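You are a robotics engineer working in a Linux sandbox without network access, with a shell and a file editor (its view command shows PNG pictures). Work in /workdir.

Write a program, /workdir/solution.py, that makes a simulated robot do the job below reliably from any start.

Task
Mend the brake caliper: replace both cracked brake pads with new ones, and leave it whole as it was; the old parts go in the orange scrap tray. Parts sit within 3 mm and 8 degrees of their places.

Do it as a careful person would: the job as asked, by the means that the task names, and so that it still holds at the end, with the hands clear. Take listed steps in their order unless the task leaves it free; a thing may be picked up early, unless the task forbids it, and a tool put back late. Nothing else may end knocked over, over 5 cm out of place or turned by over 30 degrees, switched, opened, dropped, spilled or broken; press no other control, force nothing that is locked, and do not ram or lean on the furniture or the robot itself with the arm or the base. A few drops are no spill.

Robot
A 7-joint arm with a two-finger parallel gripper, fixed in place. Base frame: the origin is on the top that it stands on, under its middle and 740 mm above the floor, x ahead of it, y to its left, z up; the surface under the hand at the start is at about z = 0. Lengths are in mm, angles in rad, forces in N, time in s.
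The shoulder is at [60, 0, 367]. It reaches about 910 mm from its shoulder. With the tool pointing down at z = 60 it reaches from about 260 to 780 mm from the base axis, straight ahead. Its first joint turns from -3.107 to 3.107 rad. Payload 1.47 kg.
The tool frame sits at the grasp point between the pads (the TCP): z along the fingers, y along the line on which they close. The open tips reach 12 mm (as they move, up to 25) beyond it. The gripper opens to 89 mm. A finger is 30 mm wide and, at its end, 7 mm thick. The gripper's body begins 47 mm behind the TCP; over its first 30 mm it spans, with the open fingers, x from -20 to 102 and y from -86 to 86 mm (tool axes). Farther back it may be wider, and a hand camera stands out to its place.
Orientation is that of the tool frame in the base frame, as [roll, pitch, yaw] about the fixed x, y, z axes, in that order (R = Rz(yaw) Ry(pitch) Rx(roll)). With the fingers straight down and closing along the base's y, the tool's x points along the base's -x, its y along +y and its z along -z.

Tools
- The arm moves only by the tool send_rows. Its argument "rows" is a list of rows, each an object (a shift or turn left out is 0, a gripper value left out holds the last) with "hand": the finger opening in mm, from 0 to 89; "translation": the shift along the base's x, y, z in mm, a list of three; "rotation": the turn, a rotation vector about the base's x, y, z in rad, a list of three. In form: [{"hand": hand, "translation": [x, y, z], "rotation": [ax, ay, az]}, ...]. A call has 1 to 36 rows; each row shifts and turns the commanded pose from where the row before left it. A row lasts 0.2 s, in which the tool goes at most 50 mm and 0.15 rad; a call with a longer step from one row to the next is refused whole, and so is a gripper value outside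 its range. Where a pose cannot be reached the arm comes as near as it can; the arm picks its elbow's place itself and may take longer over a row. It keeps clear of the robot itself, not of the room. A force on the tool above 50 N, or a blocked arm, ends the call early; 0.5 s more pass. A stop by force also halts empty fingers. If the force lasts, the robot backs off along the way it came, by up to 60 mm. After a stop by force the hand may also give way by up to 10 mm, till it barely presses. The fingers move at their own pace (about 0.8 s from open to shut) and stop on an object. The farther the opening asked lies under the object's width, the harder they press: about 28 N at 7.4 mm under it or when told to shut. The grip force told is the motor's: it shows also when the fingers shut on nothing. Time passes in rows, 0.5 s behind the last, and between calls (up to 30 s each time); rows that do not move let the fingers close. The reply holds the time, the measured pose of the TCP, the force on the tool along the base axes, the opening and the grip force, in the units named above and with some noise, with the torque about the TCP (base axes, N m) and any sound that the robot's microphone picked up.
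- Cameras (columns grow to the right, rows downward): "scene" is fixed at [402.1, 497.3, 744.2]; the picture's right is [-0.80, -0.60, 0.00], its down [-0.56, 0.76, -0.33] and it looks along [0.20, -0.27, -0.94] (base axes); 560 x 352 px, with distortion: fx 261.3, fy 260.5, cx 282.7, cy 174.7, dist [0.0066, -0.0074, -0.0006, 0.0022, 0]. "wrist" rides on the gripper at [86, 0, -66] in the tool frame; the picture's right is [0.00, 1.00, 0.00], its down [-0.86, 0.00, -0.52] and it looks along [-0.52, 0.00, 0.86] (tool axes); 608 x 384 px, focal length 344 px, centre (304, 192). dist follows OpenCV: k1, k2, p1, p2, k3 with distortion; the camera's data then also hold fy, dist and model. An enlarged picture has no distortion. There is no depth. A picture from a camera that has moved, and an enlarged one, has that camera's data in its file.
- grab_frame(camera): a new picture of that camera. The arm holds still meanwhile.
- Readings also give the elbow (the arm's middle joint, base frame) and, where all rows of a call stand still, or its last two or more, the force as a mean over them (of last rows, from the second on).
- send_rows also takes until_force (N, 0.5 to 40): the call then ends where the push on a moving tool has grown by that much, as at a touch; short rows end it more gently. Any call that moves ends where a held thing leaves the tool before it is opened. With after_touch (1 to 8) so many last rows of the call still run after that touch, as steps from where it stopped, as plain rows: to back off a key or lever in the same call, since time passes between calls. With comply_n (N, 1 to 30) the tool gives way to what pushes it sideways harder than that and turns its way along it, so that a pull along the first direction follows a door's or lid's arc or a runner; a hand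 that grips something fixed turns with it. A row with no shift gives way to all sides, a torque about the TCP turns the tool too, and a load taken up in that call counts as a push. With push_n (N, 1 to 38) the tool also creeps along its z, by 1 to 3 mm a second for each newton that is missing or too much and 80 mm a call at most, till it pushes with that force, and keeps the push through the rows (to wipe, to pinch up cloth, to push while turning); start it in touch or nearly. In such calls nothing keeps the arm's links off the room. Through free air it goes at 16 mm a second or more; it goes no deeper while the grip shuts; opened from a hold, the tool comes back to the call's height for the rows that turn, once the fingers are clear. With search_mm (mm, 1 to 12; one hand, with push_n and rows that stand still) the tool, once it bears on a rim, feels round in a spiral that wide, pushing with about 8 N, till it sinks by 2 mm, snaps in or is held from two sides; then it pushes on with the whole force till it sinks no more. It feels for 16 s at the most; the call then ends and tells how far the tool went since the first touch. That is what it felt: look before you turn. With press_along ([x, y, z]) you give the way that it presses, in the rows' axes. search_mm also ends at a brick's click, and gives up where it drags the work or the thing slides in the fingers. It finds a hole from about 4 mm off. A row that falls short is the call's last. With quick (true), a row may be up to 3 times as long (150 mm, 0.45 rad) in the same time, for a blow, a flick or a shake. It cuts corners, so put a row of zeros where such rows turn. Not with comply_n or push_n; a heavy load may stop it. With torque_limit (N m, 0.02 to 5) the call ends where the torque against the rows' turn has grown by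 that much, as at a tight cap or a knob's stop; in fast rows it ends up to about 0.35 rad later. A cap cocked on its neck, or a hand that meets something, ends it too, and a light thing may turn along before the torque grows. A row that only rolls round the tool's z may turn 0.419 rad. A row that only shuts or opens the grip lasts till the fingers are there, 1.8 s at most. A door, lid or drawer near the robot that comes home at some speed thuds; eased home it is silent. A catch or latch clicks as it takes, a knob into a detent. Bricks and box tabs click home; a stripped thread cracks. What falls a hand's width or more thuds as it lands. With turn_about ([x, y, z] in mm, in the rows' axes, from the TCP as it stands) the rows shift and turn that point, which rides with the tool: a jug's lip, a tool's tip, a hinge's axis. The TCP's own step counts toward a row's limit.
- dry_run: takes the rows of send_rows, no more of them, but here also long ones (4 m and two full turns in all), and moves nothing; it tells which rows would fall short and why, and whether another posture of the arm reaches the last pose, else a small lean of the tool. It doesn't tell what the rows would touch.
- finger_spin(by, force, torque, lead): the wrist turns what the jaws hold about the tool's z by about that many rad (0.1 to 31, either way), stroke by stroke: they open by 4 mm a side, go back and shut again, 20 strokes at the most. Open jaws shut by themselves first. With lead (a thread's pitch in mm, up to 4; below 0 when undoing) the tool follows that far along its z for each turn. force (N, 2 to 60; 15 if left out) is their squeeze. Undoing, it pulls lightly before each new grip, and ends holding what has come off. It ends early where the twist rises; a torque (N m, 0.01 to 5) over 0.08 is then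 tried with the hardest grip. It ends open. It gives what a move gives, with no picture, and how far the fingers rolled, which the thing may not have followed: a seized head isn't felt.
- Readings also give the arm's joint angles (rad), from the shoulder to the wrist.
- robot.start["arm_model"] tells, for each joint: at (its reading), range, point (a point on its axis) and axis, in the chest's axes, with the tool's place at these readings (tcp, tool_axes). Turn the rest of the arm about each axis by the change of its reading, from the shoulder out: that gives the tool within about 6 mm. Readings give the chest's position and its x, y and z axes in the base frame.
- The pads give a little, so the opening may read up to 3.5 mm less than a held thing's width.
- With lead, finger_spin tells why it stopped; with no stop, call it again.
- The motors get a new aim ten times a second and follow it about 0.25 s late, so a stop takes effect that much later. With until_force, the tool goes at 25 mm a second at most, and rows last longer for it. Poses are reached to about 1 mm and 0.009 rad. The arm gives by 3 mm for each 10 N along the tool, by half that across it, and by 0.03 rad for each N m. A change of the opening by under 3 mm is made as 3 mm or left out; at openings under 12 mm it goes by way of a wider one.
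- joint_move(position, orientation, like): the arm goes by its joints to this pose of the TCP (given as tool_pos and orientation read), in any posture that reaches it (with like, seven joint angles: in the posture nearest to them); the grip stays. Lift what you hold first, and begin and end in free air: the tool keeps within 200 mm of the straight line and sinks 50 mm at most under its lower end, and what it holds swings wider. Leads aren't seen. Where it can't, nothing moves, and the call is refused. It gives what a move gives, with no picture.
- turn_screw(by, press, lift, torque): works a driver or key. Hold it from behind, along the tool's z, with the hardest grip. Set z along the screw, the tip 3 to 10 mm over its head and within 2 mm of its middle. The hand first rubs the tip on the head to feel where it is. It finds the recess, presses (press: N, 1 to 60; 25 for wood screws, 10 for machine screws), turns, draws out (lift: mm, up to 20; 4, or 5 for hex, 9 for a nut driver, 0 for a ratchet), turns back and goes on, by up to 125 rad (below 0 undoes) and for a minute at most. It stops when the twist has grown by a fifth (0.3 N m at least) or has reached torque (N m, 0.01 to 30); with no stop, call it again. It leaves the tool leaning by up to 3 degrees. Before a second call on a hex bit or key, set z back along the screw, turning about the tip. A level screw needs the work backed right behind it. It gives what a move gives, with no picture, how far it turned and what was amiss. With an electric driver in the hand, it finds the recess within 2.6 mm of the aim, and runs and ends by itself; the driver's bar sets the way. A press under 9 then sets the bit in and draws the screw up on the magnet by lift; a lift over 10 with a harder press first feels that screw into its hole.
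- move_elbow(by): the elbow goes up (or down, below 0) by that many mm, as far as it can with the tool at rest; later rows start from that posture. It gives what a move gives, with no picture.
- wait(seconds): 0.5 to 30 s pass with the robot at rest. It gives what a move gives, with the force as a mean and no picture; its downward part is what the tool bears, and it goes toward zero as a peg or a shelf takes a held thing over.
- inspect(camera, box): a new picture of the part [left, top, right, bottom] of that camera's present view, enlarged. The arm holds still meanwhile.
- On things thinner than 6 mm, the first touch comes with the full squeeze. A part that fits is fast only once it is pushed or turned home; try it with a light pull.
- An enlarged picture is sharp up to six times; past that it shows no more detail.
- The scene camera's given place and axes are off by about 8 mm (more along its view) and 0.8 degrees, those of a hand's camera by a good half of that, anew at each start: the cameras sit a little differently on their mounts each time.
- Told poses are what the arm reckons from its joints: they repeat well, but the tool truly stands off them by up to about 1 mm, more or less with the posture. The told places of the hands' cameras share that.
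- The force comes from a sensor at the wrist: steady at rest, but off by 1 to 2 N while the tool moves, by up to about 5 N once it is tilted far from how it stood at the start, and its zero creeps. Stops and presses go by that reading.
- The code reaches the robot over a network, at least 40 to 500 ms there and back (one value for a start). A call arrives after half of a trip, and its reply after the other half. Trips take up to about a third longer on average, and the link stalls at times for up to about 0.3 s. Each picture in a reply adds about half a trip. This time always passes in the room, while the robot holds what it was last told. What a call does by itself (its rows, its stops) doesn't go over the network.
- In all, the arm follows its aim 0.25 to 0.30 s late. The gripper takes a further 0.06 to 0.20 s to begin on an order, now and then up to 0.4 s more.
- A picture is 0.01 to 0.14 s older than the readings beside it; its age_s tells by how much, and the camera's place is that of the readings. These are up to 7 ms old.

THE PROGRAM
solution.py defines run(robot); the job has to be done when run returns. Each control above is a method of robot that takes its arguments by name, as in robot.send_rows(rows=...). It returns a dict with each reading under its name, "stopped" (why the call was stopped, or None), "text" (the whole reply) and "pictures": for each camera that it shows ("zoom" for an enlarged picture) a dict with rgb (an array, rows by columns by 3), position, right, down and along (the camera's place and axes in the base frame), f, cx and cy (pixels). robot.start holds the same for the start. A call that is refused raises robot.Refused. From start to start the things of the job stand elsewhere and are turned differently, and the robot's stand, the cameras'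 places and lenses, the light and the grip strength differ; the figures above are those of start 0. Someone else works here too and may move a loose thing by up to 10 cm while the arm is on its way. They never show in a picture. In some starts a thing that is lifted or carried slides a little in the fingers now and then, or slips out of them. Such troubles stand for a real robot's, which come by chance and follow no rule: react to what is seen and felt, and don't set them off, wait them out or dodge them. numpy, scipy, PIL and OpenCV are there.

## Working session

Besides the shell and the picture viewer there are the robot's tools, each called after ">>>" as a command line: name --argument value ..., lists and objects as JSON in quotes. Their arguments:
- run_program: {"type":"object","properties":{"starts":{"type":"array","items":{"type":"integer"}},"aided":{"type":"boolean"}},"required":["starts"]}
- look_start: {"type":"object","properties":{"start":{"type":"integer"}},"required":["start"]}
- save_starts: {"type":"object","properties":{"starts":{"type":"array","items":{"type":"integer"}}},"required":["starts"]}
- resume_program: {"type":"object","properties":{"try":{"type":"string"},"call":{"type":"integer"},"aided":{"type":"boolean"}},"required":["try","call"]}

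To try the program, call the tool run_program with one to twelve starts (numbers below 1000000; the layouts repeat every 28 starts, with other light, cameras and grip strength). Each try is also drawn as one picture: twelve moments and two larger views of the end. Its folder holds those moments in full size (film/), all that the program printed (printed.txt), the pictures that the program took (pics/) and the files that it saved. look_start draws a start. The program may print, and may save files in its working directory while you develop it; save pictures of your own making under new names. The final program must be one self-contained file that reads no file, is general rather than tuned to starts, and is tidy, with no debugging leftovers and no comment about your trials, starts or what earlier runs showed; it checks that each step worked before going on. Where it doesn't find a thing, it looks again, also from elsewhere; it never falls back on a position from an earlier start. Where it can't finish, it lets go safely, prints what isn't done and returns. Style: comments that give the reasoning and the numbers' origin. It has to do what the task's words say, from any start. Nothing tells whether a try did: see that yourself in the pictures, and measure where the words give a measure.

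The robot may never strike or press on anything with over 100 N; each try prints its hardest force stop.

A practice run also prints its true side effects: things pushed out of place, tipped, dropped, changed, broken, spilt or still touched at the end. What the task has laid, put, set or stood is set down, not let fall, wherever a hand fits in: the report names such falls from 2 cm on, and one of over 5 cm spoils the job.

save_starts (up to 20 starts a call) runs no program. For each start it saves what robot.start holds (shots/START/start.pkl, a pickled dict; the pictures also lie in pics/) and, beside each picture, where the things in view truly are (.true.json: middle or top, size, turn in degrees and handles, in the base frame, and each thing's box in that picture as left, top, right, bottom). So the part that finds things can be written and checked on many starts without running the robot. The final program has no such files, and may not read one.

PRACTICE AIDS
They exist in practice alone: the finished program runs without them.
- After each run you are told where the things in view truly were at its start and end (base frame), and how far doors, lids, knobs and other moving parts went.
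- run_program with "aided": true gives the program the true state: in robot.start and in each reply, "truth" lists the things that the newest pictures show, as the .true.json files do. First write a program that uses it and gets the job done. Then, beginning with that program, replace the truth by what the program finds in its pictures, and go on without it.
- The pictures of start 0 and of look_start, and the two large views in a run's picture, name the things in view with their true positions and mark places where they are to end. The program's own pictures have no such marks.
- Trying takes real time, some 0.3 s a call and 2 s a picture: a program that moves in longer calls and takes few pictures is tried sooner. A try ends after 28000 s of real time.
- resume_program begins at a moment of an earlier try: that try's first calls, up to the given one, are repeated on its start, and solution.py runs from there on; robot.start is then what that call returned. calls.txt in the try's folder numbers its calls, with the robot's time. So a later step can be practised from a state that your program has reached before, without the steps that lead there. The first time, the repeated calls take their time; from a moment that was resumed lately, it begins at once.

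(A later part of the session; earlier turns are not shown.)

```bash
cd /workdir && sed -n 690,1202p solution.py
```

```text
def facing_in(side, y, z, lean=0):
    """A pad that stands on the front (-1) or back (1) side, its lining towards the middle."""
    return turn(Z, 90 + 90 * side) @ shift(0, -y, z) @ turn(X, -lean)


def inside(holder, place):
    """Whether a pad's body is within the caliper, the rack or the scrap tray, which are of a size."""
    return np.all(np.abs(apply(inverse(holder) @ place, BODY)[:2]) < (50, 60))


class Pad:
    def __init__(self, paint, side, place):
        self.paint, self.side = paint, side
        self.place = place    # where it was last seen, or left the fingers
        self.at_rest = True   # whether it is known to be there
        self.failed = []      # (its place, the tool's pose) of grips that did not work


class Job:
    def __init__(self, robot):
        self.arm = Arm(robot)
        self.kit = np.eye(4)  # the caliper's frame
        self.tray = self.rack = self.scrap = None
        self.drawn = 0
        self.old, self.new = {}, {}
        self.held = None  # the pose of the pad last taken, in the tool's frame

    # ------------------------------------------------------------ what is where

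    @property
    def pads(self):
        return [*self.old.values(), *self.new.values()]

    def seat(self, side):
        """Where a pad rests in the caliper; the lining's weight tips it inwards."""
        return self.kit @ facing_in(side, 10.9, 38, 1.2)

    def things(self, *but):
        """(shape, pose) of all that is known to stand about, but for the given shapes and pads."""
        fixed = [(CALIPER, self.kit), (KIT_TRAY, self.tray), (PIN, self.kit @ pin_pose(self.drawn)),
                 (RACK, self.rack), (SCRAP_TRAY, self.scrap)]
        return ([(shape, place) for shape, place in fixed if place is not None and shape not in but]
                + [(PAD, pad.place) for pad in self.pads if pad.at_rest and pad not in but])

    def hover(self, spot, yaw=0, back=0, height=CRUISE):
        """Goes above a spot, square to the caliper, and `back` mm off it on the camera's side."""
        self.arm.rise(min(height, CRUISE))
        self.arm.travel(pose((*spot[:2], height), self.kit[:3, :3]) @ turn(Z, yaw) @ DOWN @ shift(back, 0, 0))

    def try_hover(self, *where):
        """Like hover, but False if the arm can't get there."""
        try:
            self.hover(*where)
        except self.arm.robot.Refused:
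            return False
        return True

    def hover_for(self, tool):
        """Goes above a tool pose, upright but turned like it. False if the arm can't get there."""
        closing = (inverse(self.kit) @ tool)[:3, 1]
        return self.try_hover(tool[:3, 3], np.degrees(np.arctan2(closing[1], closing[0])))

    def view(self):
        """A view of the bench, part of which a held pad may hide."""
        view = self.arm.view()
        if self.arm.held_width:
            view.screens.append((PAD, self.arm.pose @ self.held))
        return view

    def look_round(self, spot):
        """Views of a spot from all four sides, as far as the arm gets there."""
        return [self.view() for yaw in (90, 180, 270, 0) if self.try_hover(spot, yaw, 40)]

    def find_kit(self):
        """Surveys the bench from above: first ahead, then to both sides and farther out."""
        self.arm.open(89)  # open fingers hide the least
        for bearing, reach, yaw in ((0, 300, 0), (30, 380, 75), (-30, 380, -75), (0, 520, 180), (0, 520, 0)):
            self.kit = np.eye(4)
            if not self.try_hover(apply(turn(Z, bearing), (reach, 0, 0)), 90 + yaw, 0, 350):
                continue
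            view = self.arm.view()
            ahead = apply(self.arm.pose, (-200, 0, 0)) * (1, 1, 0)
            guess = recognise([view], CALIPER, standing_guesses(view, CALIPER, ahead, 420, 40), UPRIGHT, least=0.55)
            if guess is not None and self.measure_kit(guess):
                self.tray = self.kit
                self.old = {side: Pad(RUST, side, self.seat(side)) for side in (-1, 1)}
                return
        raise Trouble("the caliper was not found")

    def find_supplies(self):
        """The scrap tray is looked for at both ends of the kit's long tray, and the rack opposite to it."""
        for end in (185, -185):
            self.scrap = self.find_loose(SCRAP_RIM, self.tray @ shift(end, 0, 0), ORANGE)
            if self.scrap is not None:
                self.rack = self.tray @ shift(-end, 0, 0)
                self.new = {side: Pad(RED, side, self.rack @ facing_in(side, *RACK_SLOT, 2.1)) for side in (-1, 1)}
                self.find_rack()
                return
        raise Trouble("the scrap tray was not found")

    def measure_kit(self, guess):
        """Fits the caliper and the camera's mount at once: as the hand turns, only the latter turns along."""
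        self.kit = shift(0, 0, -guess[2, 3]) @ guess  # it stands on the bench: a height is the camera's error
        views = self.look_round(self.kit[:3, 3])
        # Each view alone is off by the mount's error, 10 mm or so, which cancels in their mean.
        grid = [self.kit @ shift(x, y, 0) for x, y in product(range(-24, 25, 8), repeat=2)]
        seen = {view: recognise([view], CALIPER, grid, UPRIGHT, least=0.5) for view in views}
        views = [view for view in views if seen[view] is not None]
        if len(views) < 3:
            return False
        self.kit[:2, 3] = np.mean([seen[view][:2, 3] for view in views], axis=0)
        for view in views:
            view.mount = inverse(views[0].told) @ self.kit @ inverse(seen[views[0]]) @ views[0].told
        for _ in range(2):
            pads = [(PAD, self.seat(side)) for side in (-1, 1)]
            self.kit = fit(views, CALIPER, self.kit, ON_BENCH, pads, calibrate=True)
        if agreement(views, CALIPER, self.kit, pads) < 0.6:
            return False
        # Only the pin's head tells the front from the back.
        self.kit = max((self.kit, self.kit @ turn(Z, 180)),
                       key=lambda kit: agreement(views, PIN[:1], kit @ pin_pose(0), [(CALIPER, kit), *pads]))
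        self.arm.mount = views[0].mount
        self.hover(self.kit[:3, 3], 0, -10, 175)  # a near view ties the result to the working posture
        views.append(self.arm.view())
        self.kit = fit(views, CALIPER, self.kit, ON_BENCH, pads, (3, 2, 2), calibrate=True)
        self.arm.mount = views[0].mount
        plate = apply(self.kit, CALIPER[0].skin(6)[:, 0])  # plain grey, so it shows the colour cast
        self.arm.cast = np.median(np.concatenate(
            [view.redness[view.pixels_at(plate)][view.unhidden(plate, [(CALIPER, self.kit)])] for view in views]))
        return True

    def find_loose(self, shape, place, paint=None):
        """Where a thing that stood at `place` stands now, or None: someone may have moved it."""
        load = [inverse(place) @ pad.place for pad in self.pads if inside(place, pad.place)]

        def in_picture(guess):  # a strip of it at the picture's rim would match any parallel lines
            return view.shows(view.project(apply(guess, 0.6 * shape[0].corners))).all()

        # From 310 mm up, all of the scrap tray shows beside a held pad.
        for yaw, back, height in ((0, 0, 310), (0, 90, 380), (180, 90, 380), (90, 0, 380), (270, 0, 380)):
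            if not self.try_hover(place[:3, 3], yaw, back, height):
                continue
            view = self.view()
            # Each of them looks the same after half a turn: the nearer reading is kept.
            guesses = [guess if apart(guess, place)[1] < 90 else guess @ turn(Z, 180)
                       for guess in standing_guesses(view, shape, place[:3, 3], 140, 20)]
            rough = recognise([view], shape, guesses, ON_BENCH, (), paint, 0.45, in_picture, load)
            # A fit may settle on lines beside the true edges, so its neighbourhood is tried as well.
            guesses = [guess @ shift(x, y, 0) for guess in (place, rough) if guess is not None
                       for x, y in product((0, -3, 3), (0, -3, 3, -6, 6))]
            found = recognise([view], shape, guesses, ON_BENCH, (), paint, 0.7, in_picture, load)
            if found is not None:
                return found
        return None

    def move_along(self, before, after):
        """The pads in a thing that has been moved have gone with it. Gives the thing's new pose."""
        for pad in self.pads:
            if pad.at_rest and inside(before, pad.place):
                pad.place = after @ inverse(before) @ pad.place
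        return after

    def find_caliper(self):
        """The first, closer measurement holds as long as a picture bears it out to 1 mm and 1 degree."""
        self.hover(self.kit[:3, 3], 20)
        place = recognise([self.view()], CALIPER, [self.kit], ON_BENCH, self.things(CALIPER))
        if place is None or max(apart(place, self.kit)) > 1:
            place = self.find_loose(CALIPER, self.kit)
            if place is None:
                raise Trouble("the caliper was not found again")
            self.kit = self.move_along(self.kit, place)
            views, others = self.look_round(place[:3, 3]), self.things(CALIPER)
            self.kit = self.move_along(place, fit(views, CALIPER, place, ON_BENCH, others))

    def find_rack(self):
        place = self.find_loose(RACK, self.rack)
        if place is not None:  # else a fallen pad may cover it, and the pads are searched for themselves
            self.rack = self.move_along(self.rack, place)

    def find_scrap(self):
        place = self.find_loose(SCRAP_RIM, self.scrap, ORANGE)
        if place is None:
            raise Trouble("the scrap tray was not found")
        self.scrap = self.move_along(self.scrap, place)

    def find_pin(self):
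        """Measures how far the pin is drawn out. It shines, so one view alone is not trusted."""
        self.find_caliper()
        views, guesses = [], [self.kit @ pin_pose(drawn) for drawn in range(0, 60, 4)]
        for yaw in (70, 0, -70, 35, -35):
            if self.try_hover(apply(self.kit, (0, -50, 0)), yaw, 15, 190):
                views.append(self.view())
            place = recognise(views[-2:], PIN, guesses, IN_EAR, self.things(PIN), least=0.55) if views[1:] else None
            if place is not None:
                self.drawn = -(inverse(self.kit) @ place)[1, 3]
                return
        raise Trouble("the pin is not in the caliper")

    def search(self, pad, spot):
        """The pose of a pad that lies any way round within 110 mm of a spot, or None."""
        views, others = self.look_round(spot), self.things(pad)
        if len(views) < 2:
            return None
        alike = [(PAD, other.place) for other in self.pads
                 if other.at_rest and other is not pad and other.paint is pad.paint]
        alike += [(SCRAP_TRAY, self.scrap)] if pad.paint is RUST else []
        low = np.array([spot[0] - 110, spot[1] - 110, -6])
        guesses = Votes(views, pad.paint, others, alike, low, low + (220, 220, 170)).loose_guesses()
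        return recognise(views, PAD, [pad.place, *guesses], FREE, others, pad.paint)

    def find_pad(self, pad):
        """Looks where the pad should stand, then all round that place, then farther afield."""
        spot = apply(pad.place, TAB / 2)
        views = [self.view()] if self.try_hover(spot, 0, 20, 200) else []
        place = recognise(views, PAD, [pad.place], IN_SLOT, self.things(pad), pad.paint, least=0.5)
        # Behind the kit the search goes less far, as the leaflet stands there.
        for offset in ((0, 0), (0, -140), (140, 0), (-140, 0), (0, 80), (140, -140), (-140, -140)):
            if place is None:
                place = self.search(pad, spot + self.kit[:3, :2] @ offset)
        if place is None:
            raise Trouble("a pad was not found")
        pad.place, pad.at_rest = place, True

    def find_held(self, pad):
        """Measures how the pad has slid or swung in the fingers, unless they hide it."""
        arm = self.arm

        def between_fingers(place):
            return share_held(shift(0, 0, -4) @ inverse(arm.pose) @ place) > 0  # also by the tab's very end

        for yaw in (20, -20, 50):  # turned, so that no line of the kit runs beside an edge of the pad
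            self.hover(self.kit[:3, 3], yaw)
            view = arm.view()
            # First a plain slide, then any pose, in steps within the 4 mm that a fit can pull in.
            for swings, asides, least in (([0], [0], 0.72), (range(-88, 89, 8), range(-12, 13, 6), 0.6)):
                guesses = [arm.pose @ shift(aside, 0, slide) @ turn(Y, swing, 20 * Z) @ self.held
                           for swing, aside, slide in product(swings, asides, range(-21, 29, 7))]
                place = recognise([view], PAD, guesses, IN_FINGERS, (), pad.paint, least, between_fingers)
                if place is not None:
                    # Its distance is the least sure; an enlarged picture settles that.
                    views, sight = [view, arm.view(apply(place, BARE_PLATE[:, 0]))], view.camera[:3, 2]
                    fits = [fit(views, PAD, pose(k * sight) @ place, IN_FINGERS, reaches=(3, 2, 2))
                            for k in range(-6, 7, 2)]
                    seen = inverse(arm.pose) @ max(fits, key=lambda found: agreement(views, PAD, found))
                    if max(apart(seen, self.held)) < 2.5:  # it has not moved: two measurements of one place
                        seen[:3, 3] = (seen[:3, 3] + self.held[:3, 3]) / 2
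                    self.held = seen
                    return

    def in_scrap(self, pad):
        """Looks for the pad in the scrap tray. Rust is as red as the tray, but a quarter darker."""
        self.find_scrap()
        others, floor = self.things(pad), apply(self.scrap, SCRAP_TRAY[0].skin(8)[:, 0])

        def possible(place):
            spots = apply(place, BARE_PLATE[:, 0])
            dark = view.red[view.pixels_at(spots)] < 0.83 * np.percentile(view.red[view.pixels_at(floor)], 95)
            unexplained = ~view.in_line(spots, [thing for thing in others if thing[0] is PAD])
            return inside(self.scrap, place) and np.mean(dark & unexplained) > 0.5

        for yaw in (0, 45, 90, 180, 270):
            if self.try_hover(self.scrap[:3, 3], yaw, 10, 200):
                view = self.arm.view()
                guesses = lying_guesses(view, apply(self.scrap, 8 * Z), 48)
                place = recognise([view], PAD, guesses, FREE, others, least=0.55, possible=possible)
                if place is not None:
                    pad.place, pad.at_rest = place, True
                    return True
        return False

    def seated(self, pad):
        """Within the task's 3 mm and 8 degrees, with some reserve for the measurement."""
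        distance, degrees = apart(pad.place, self.seat(pad.side), TAB)
        return distance < 2.5 and degrees < 5

    # ------------------------------------------------------------ handling pads

    def take(self, tool, width):
        """Comes in along the fingers, feeling its way, and grips. False if the thing isn't held."""
        arm, before = self.arm, tool @ shift(0, 0, -35)
        arm.open(width + SPREAD)
        above = shift(0, 0, max(0, 155 - before[2, 3])) @ before  # from this height the tips clear all tabs
        turned = apart(arm.aim, tool)[1] < 15 or self.hover_for(before)
        if not (turned and arm.move(above) and arm.move(before, touch=5)):
            return False
        if not arm.move(tool, touch=5):
            arm.shift(-2 * tool[:3, 2])  # off what it touched, as the tips reach farther when they shut
        if apart(arm.pose, tool)[0] < 5 and arm.grip(width):
            return True
        self.let_go(width)
        return False

    def let_go(self, width):
        self.arm.open(width + SPREAD)
        self.arm.shift(40 * Z)

    def pick(self, pad):
        """Lifts a pad to cruising height. False if it isn't held or won't come."""
        failed = [tool for place, tool in pad.failed if max(apart(place, pad.place)) < 3]
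        tool = plan_grip(pad.place, [*self.things(), (BACKDROP, self.tray)], self.kit[:3, 1], failed)
        if self.take(tool, TAB_WIDTH):
            start = self.arm.aim
            self.held = inverse(self.arm.pose) @ pad.place
            self.held[1, 3] -= apply(self.held, TAB)[1]  # the fingers have centred the tab
            if self.arm.shift(50 * Z, touch=8):  # a slot is 40 mm deep, and a pad weighs 1.2 N
                pad.at_rest = False
                self.arm.rise(CRUISE)
                return True
            self.arm.move(start, touch=8)
            self.let_go(TAB_WIDTH)
        pad.failed.append((pad.place, tool))
        return False

    def straighten(self):
        """Swings a pad that sticks out sideways into line with the fingers.

        Held by its thin edges it pivots under a push of about 3 N. So its lower edge is set
        against the caliper's end face, and the grip goes round that edge until both are upright.
        """
        swing = swing_of(self.held)
        length = apply(inverse(self.held), 20 * Z)[2]  # from the lower edge to the fingertips
        pivot, yaw = apply(self.held, length * Z), np.copysign(90, swing)
        wall = 58 + (8 if swing * self.held[1, 0] > 0 else 2)  # the lining or the back meets the face

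        def tool(part, away=0):
            # The pad starts 40 degrees aslant at most. 10 mm off the middle, the fingers miss the bleed nipple.
            return (self.kit @ shift(wall + away, -10, 50) @ turn(Y, part * min(abs(swing), 40)) @ pose(length * Z)
                    @ turn(Y, -part * abs(swing)) @ turn(Z, yaw) @ DOWN @ pose(-pivot))

        if not (self.hover_for(tool(1, 15)) and self.arm.move(shift(0, 0, 60) @ tool(1, 15))):
            return
        for goal in (tool(1, 15), *(tool(part) for part in np.linspace(1, 0, 6))):
            if not self.arm.move(goal, touch=10):
                break
        self.held = turn(Y, -swing, pivot) @ self.held
        self.arm.shift(15 * self.kit[:3, 0], touch=10)
        self.arm.rise(CRUISE)

    def lay_down(self, pad, spot):
        """Sets the held pad's lower edge on a spot, the pad leaning far over to its -y, and lets go."""
        swing = swing_of(self.held)
        yaw, swing = (180, -swing) if swing < -35 else (0, swing)
        lean = turn(X, np.clip(60 - swing, 0, 60))  # at 60 degrees the wrist still clears the bench
        tool = spot @ shift(0, 0, 6) @ lean @ turn(Z, yaw) @ DOWN @ pose(-self.held[:3, 3])
        if not (self.hover_for(tool) and self.arm.move(shift(0, 0, 130) @ tool)
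                and self.arm.move(shift(0, 0, 30) @ tool, touch=6)):
            return False
        self.arm.move(shift(0, 0, -15) @ tool, touch=3)
        pad.place = self.arm.pose @ self.held
        self.let_go(TAB_WIDTH)
        return True

    def lay_in_scrap(self, pad):
        for _ in range(TRIES):
            self.find_held(pad)
            self.find_scrap()
            # The second pad's body comes to lie on the first one's tab, 40 mm on.
            if self.lay_down(pad, self.scrap @ shift(0, 35 - 20 * pad.side, 8)):
                return
        raise Trouble("the arm does not reach into the scrap tray")

    def lower_into_slot(self, pad, aside):
        """Lowers the held pad into the caliper or, if it needs a better grip first, into the rack."""
        seat = self.kit @ facing_in(pad.side, *CALIPER_SLOT)
        # Fingers that are as far apart as a tab is wide would catch the neighbour's tab too.
        neighbours = [(PAD, other.place) for other in self.pads if other.at_rest]
        if clearance(apply(seat @ inverse(self.held), hand_points(TAB_WIDTH)), neighbours).min() < 1.5:
            self.find_rack()
            seat = self.rack @ facing_in(pad.side, *RACK_SLOT)
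        tool = seat @ shift(0, aside, 0) @ inverse(self.held)
        if not (self.hover_for(tool) and self.arm.move(shift(0, 0, 88) @ tool)):  # 8 mm above a neighbour's tab
            return False
        touched = not self.arm.move(shift(0, 0, -6) @ tool, touch=5)
        # A slot is at least 16 mm deep: with 10 mm left the pad is in it, and has slid in the grip.
        if touched and self.arm.pose[2, 3] - tool[2, 3] < 10:
            pad.place, pad.at_rest = seat, True
            self.let_go(TAB_WIDTH)
            return True
        self.arm.shift(50 * Z, touch=15)
        return False

    def insert(self, pad):
        """Brings the held pad to its slot; where it catches, looks again and tries beside that."""
        asides = iter((0, 1, -1, 2, -2, 3, -3))
        for _ in range(2 * TRIES):
            self.find_caliper()
            self.find_held(pad)
            swing = swing_of(self.held)
            if swing > MOST_SWING:  # laid on the open bench, it can be taken the other way round
                if self.lay_down(pad, self.tray @ SPARE_PLACE):
                    return
            elif abs(swing) > 25:  # the hand can lean no farther
                self.straighten()
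            elif self.lower_into_slot(pad, next(asides, 0)):
                return
        raise Trouble("a new pad does not go into its slot")

    def after_slip(self, pad):
        """Notes where to look for a pad that has left the fingers, and takes the hand clear of it."""
        if not pad.at_rest:  # else it was still over its slot, and has most likely dropped back in
            pad.place = self.arm.pose @ self.held
        pad.at_rest = False
        self.arm.rise(CRUISE)
        self.arm.open(TAB_WIDTH + SPREAD)

    # ------------------------------------------------------------ the steps

    def draw_pin(self):
        """Draws the pin until both pads are free, and leaves it resting in the front ear."""
        for _ in range(TRIES):
            self.find_pin()
            if self.drawn > DRAWN - 2:
                return
            if self.take(self.kit @ pin_pose(self.drawn) @ PIN_GRIP, HEAD_WIDTH):
                with suppress(Slipped):  # a tight pin may take 35 N; then it is eased down into its droop
                    if self.arm.move(self.kit @ pin_pose(DRAWN, level=True) @ PIN_GRIP, touch=38):
                        self.arm.move(self.kit @ pin_pose(DRAWN) @ PIN_GRIP, touch=5)
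                self.let_go(HEAD_WIDTH)
        raise Trouble("the pin does not come out")

    def scrap_pad(self, side):
        pad = self.old[side]
        for _ in range(TRIES):
            self.find_caliper()
            self.find_pad(pad)
            try:
                if self.pick(pad):
                    self.lay_in_scrap(pad)
            except Slipped:
                self.after_slip(pad)
            if not pad.at_rest and self.in_scrap(pad):
                return
        raise Trouble("a cracked pad could not be brought to the scrap tray")

    def fit_pad(self, side):
        pad = self.new[side]
        for _ in range(2 * TRIES):  # a fallen pad takes up to three grips, and the last round only looks
            if inside(self.kit, pad.place):
                self.find_caliper()
            else:
                self.find_rack()
            self.find_pad(pad)
            if self.seated(pad):
                return
            try:
                if self.pick(pad):
                    self.insert(pad)
            except Slipped:
                self.after_slip(pad)
        raise Trouble("a new pad could not be seated")

    def push_pin(self):
        """Pushes the pin home. The far ear leaves it 0.5 mm, so where it catches it tries beside that."""
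        for _ in range(TRIES):
            self.find_pin()
            if self.drawn < 1.5:
                return
            if not self.take(self.kit @ pin_pose(self.drawn) @ PIN_GRIP, HEAD_WIDTH):
                continue
            with suppress(Slipped):
                drawn = self.drawn
                for x, z in ((0, 0), (0, -1), (0, 1), (1, 0), (-1, 0), (0, -2), (1, -1), (-1, -1), (0, 2)):
                    line = self.kit @ shift(0.8 * x, 0, 0.8 * z)
                    self.arm.move(line @ pin_pose(drawn, level=True) @ PIN_GRIP)
                    self.arm.move(line @ pin_pose(-3) @ PIN_GRIP, touch=8)
                    left = -(inverse(self.kit) @ self.arm.pose @ inverse(PIN_GRIP))[1, 3]
                    if left < 2.5:  # the arm gives by 1.2 mm at that push, and reaches a pose to 1 mm
                        break
                    drawn = min(left + 4, DRAWN)
            self.let_go(HEAD_WIDTH)
        raise Trouble("the pin does not go home")

    def check(self):
        """Pushing the pin through their tabs may have shifted the pads."""
        for pad in self.new.values():
            self.find_pad(pad)
            if not self.seated(pad):
                raise Trouble("a new pad is not in its place")

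    def withdraw(self):
        """Lays a pad that is still held on the bench, or else on what is below it, and takes the hand clear."""
        mishaps = (Slipped, Trouble, self.arm.robot.Refused)
        with suppress(*mishaps):
            for pad in self.pads:
                if self.arm.held_width and not pad.at_rest:
                    self.lay_down(pad, self.tray @ SPARE_PLACE)
        with suppress(*mishaps):
            if self.arm.held_width:
                self.arm.shift((30 - self.arm.aim[2, 3]) * Z, touch=4)
                self.let_go(self.arm.held_width)
        self.arm.rise(CRUISE + 50)


def run(robot):
    job = Job(robot)
    steps = [("find the caliper", job.find_kit),
             ("find the scrap tray and the rack", job.find_supplies),
             ("draw the pin", job.draw_pin),
             ("put the front cracked pad in the scrap tray", lambda: job.scrap_pad(-1)),
             ("put the back cracked pad in the scrap tray", lambda: job.scrap_pad(1)),
             ("fit the front new pad", lambda: job.fit_pad(-1)),
             ("fit the back new pad", lambda: job.fit_pad(1)),
             ("push the pin home", job.push_pin),
             ("check the caliper", job.check)]
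    for done, (_, step) in enumerate(steps):
        try:
            step()
        except (Trouble, robot.Refused) as reason:
            print(f"Stopped: {reason}. Not done: {'; '.join(name for name, _ in steps[done:])}.")
            break
    else:
        print("Done: both pads are replaced, the pin is home and the cracked pads are in the scrap tray.")
    job.withdraw()
```

```bash
cd /workdir && sed -n 128,180p runs/030_start26903/calls.txt | paste - - -; echo; sed -n 165,215p runs/030_start28024/calls.txt | paste - - -; ls runs/030_start26903/pics | grep png | tr '\n' ' '; echo; ls runs/030_start28024/pics | grep png | tr '\n' ' '
```

```text
128 190.8 s joint_move	129 191.8 s wait	130 191.9 s grab_frame
131 194.3 s joint_move	132 195.4 s wait	133 195.4 s grab_frame
134 196.9 s send_rows	135 198.1 s send_rows	136 201.0 s send_rows
137 203.3 s send_rows	138 204.9 s send_rows	139 208.1 s send_rows
140 209.3 s send_rows	141 211.7 s joint_move	142 212.7 s wait
143 212.8 s grab_frame	144 213.7 s joint_move	145 214.7 s wait
146 214.8 s grab_frame	147 216.0 s wait	148 216.0 s grab_frame
149 216.1 s inspect	150 217.4 s joint_move	151 218.2 s send_rows
152 220.5 s send_rows	153 223.7 s send_rows	154 224.5 s send_rows
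155 225.6 s joint_move	156 226.6 s wait	157 226.7 s grab_frame
158 227.6 s joint_move	159 228.7 s wait	160 228.7 s grab_frame
161 229.9 s wait	162 230.0 s grab_frame	163 230.1 s inspect
164 231.4 s joint_move	165 232.2 s send_rows	166 237.3 s send_rows
167 238.8 s send_rows	168 239.8 s send_rows	169 240.8 s send_rows
170 241.9 s joint_move	171 242.9 s wait	172 243.0 s grab_frame
173 244.3 s joint_move	174 245.3 s wait	175 245.4 s grab_frame
176 246.2 s send_rows	177 247.8 s joint_move	178 248.8 s wait
179 248.9 s grab_frame	180 251.5 s joint_move	

165 252.4 s grab_frame	166 255.2 s joint_move	167 256.4 s wait
168 256.5 s grab_frame	169 258.1 s send_rows	170 259.2 s send_rows
171 261.8 s send_rows	172 264.3 s send_rows	173 265.9 s send_rows
174 269.2 s send_rows	175 270.4 s send_rows	176 272.9 s joint_move
177 274.1 s wait	178 274.2 s grab_frame	179 276.0 s joint_move
180 277.1 s wait	181 277.2 s grab_frame	182 278.6 s wait
183 278.7 s grab_frame	184 279.0 s inspect	185 280.5 s joint_move
186 281.4 s send_rows	187 283.6 s send_rows	188 286.9 s send_rows
189 287.8 s send_rows	190 289.0 s joint_move	191 290.2 s wait
192 290.3 s grab_frame	193 291.3 s joint_move	194 292.5 s wait
195 292.6 s grab_frame	196 294.0 s wait	197 294.1 s grab_frame
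198 294.6 s inspect	199 296.1 s joint_move	200 296.9 s send_rows
201 302.6 s send_rows	202 304.4 s send_rows	203 305.3 s send_rows
204 306.6 s send_rows	205 307.9 s joint_move	206 309.0 s wait
207 309.1 s grab_frame	208 310.6 s joint_move	209 311.7 s wait
210 311.9 s grab_frame	211 312.8 s send_rows	212 314.2 s joint_move
213 315.3 s wait	214 315.5 s grab_frame	215 317.6 s joint_move
000_scene.png 000_wrist.png 005_wrist.png 009_wrist.png 013_wrist.png 016_wrist.png 020_wrist.png 024_wrist.png 029_wrist.png 032_wrist.png 036_wrist.png 039_wrist.png 043_wrist.png 059_wrist.png 062_wrist.png 066_wrist.png 071_wrist.png 074_wrist.png 086_wrist.png 088_wrist.png 089_zoom.png 093_wrist.png 105_wrist.png 108_wrist.png 113_wrist.png 116_wrist.png 127_wrist.png 130_wrist.png 131_zoom.png 134_wrist.png 146_wrist.png 149_wrist.png 154_wrist.png 157_wrist.png 169_wrist.png 172_wrist.png 174_wrist.png 175_zoom.png 184_wrist.png 187_wrist.png 189_wrist.png 190_zoom.png 200_wrist.png 203_wrist.png 207_wrist.png 211_wrist.png 222_wrist.png 225_wrist.png 227_wrist.png 228_zoom.png 238_wrist.png 241_wrist.png 245_wrist.png 248_wrist.png 252_wrist.png 266_wrist.png 269_wrist.png 272_wrist.png 276_wrist.png 279_wrist.png 
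000_scene.png 000_wrist.png 005_wrist.png 009_wrist.png 013_wrist.png 017_wrist.png 020_wrist.png 024_wrist.png 029_wrist.png 032_wrist.png 036_wrist.png 039_wrist.png 043_wrist.png 059_wrist.png 063_wrist.png 066_wrist.png 071_wrist.png 074_wrist.png 087_wrist.png 089_wrist.png 090_zoom.png 093_wrist.png 106_wrist.png 109_wrist.png 114_wrist.png 117_wrist.png 129_wrist.png 131_wrist.png 132_zoom.png 135_wrist.png 147_wrist.png 151_wrist.png 155_wrist.png 158_wrist.png 170_wrist.png 173_wrist.png 175_wrist.png 176_zoom.png 186_wrist.png 189_wrist.png 193_wrist.png 197_wrist.png 208_wrist.png 211_wrist.png 213_wrist.png 214_zoom.png 223_wrist.png 226_wrist.png 228_wrist.png 229_zoom.png 239_wrist.png 243_wrist.png 247_wrist.png 250_wrist.png 253_wrist.png 267_wrist.png 270_wrist.png 274_wrist.png 278_wrist.png 281_wrist.png 
```

View /workdir/runs/030_start26903/film.png

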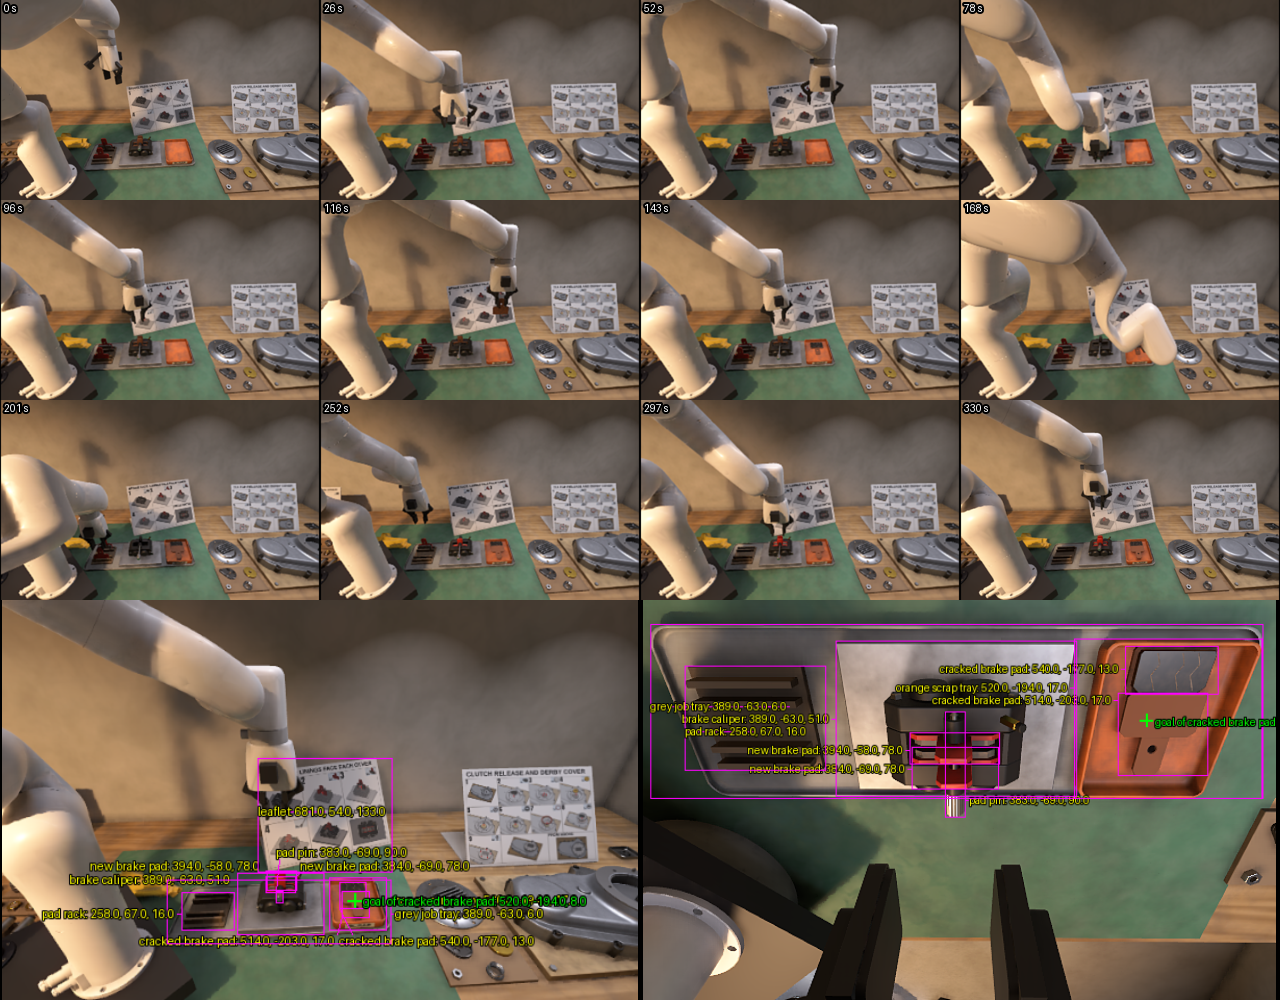

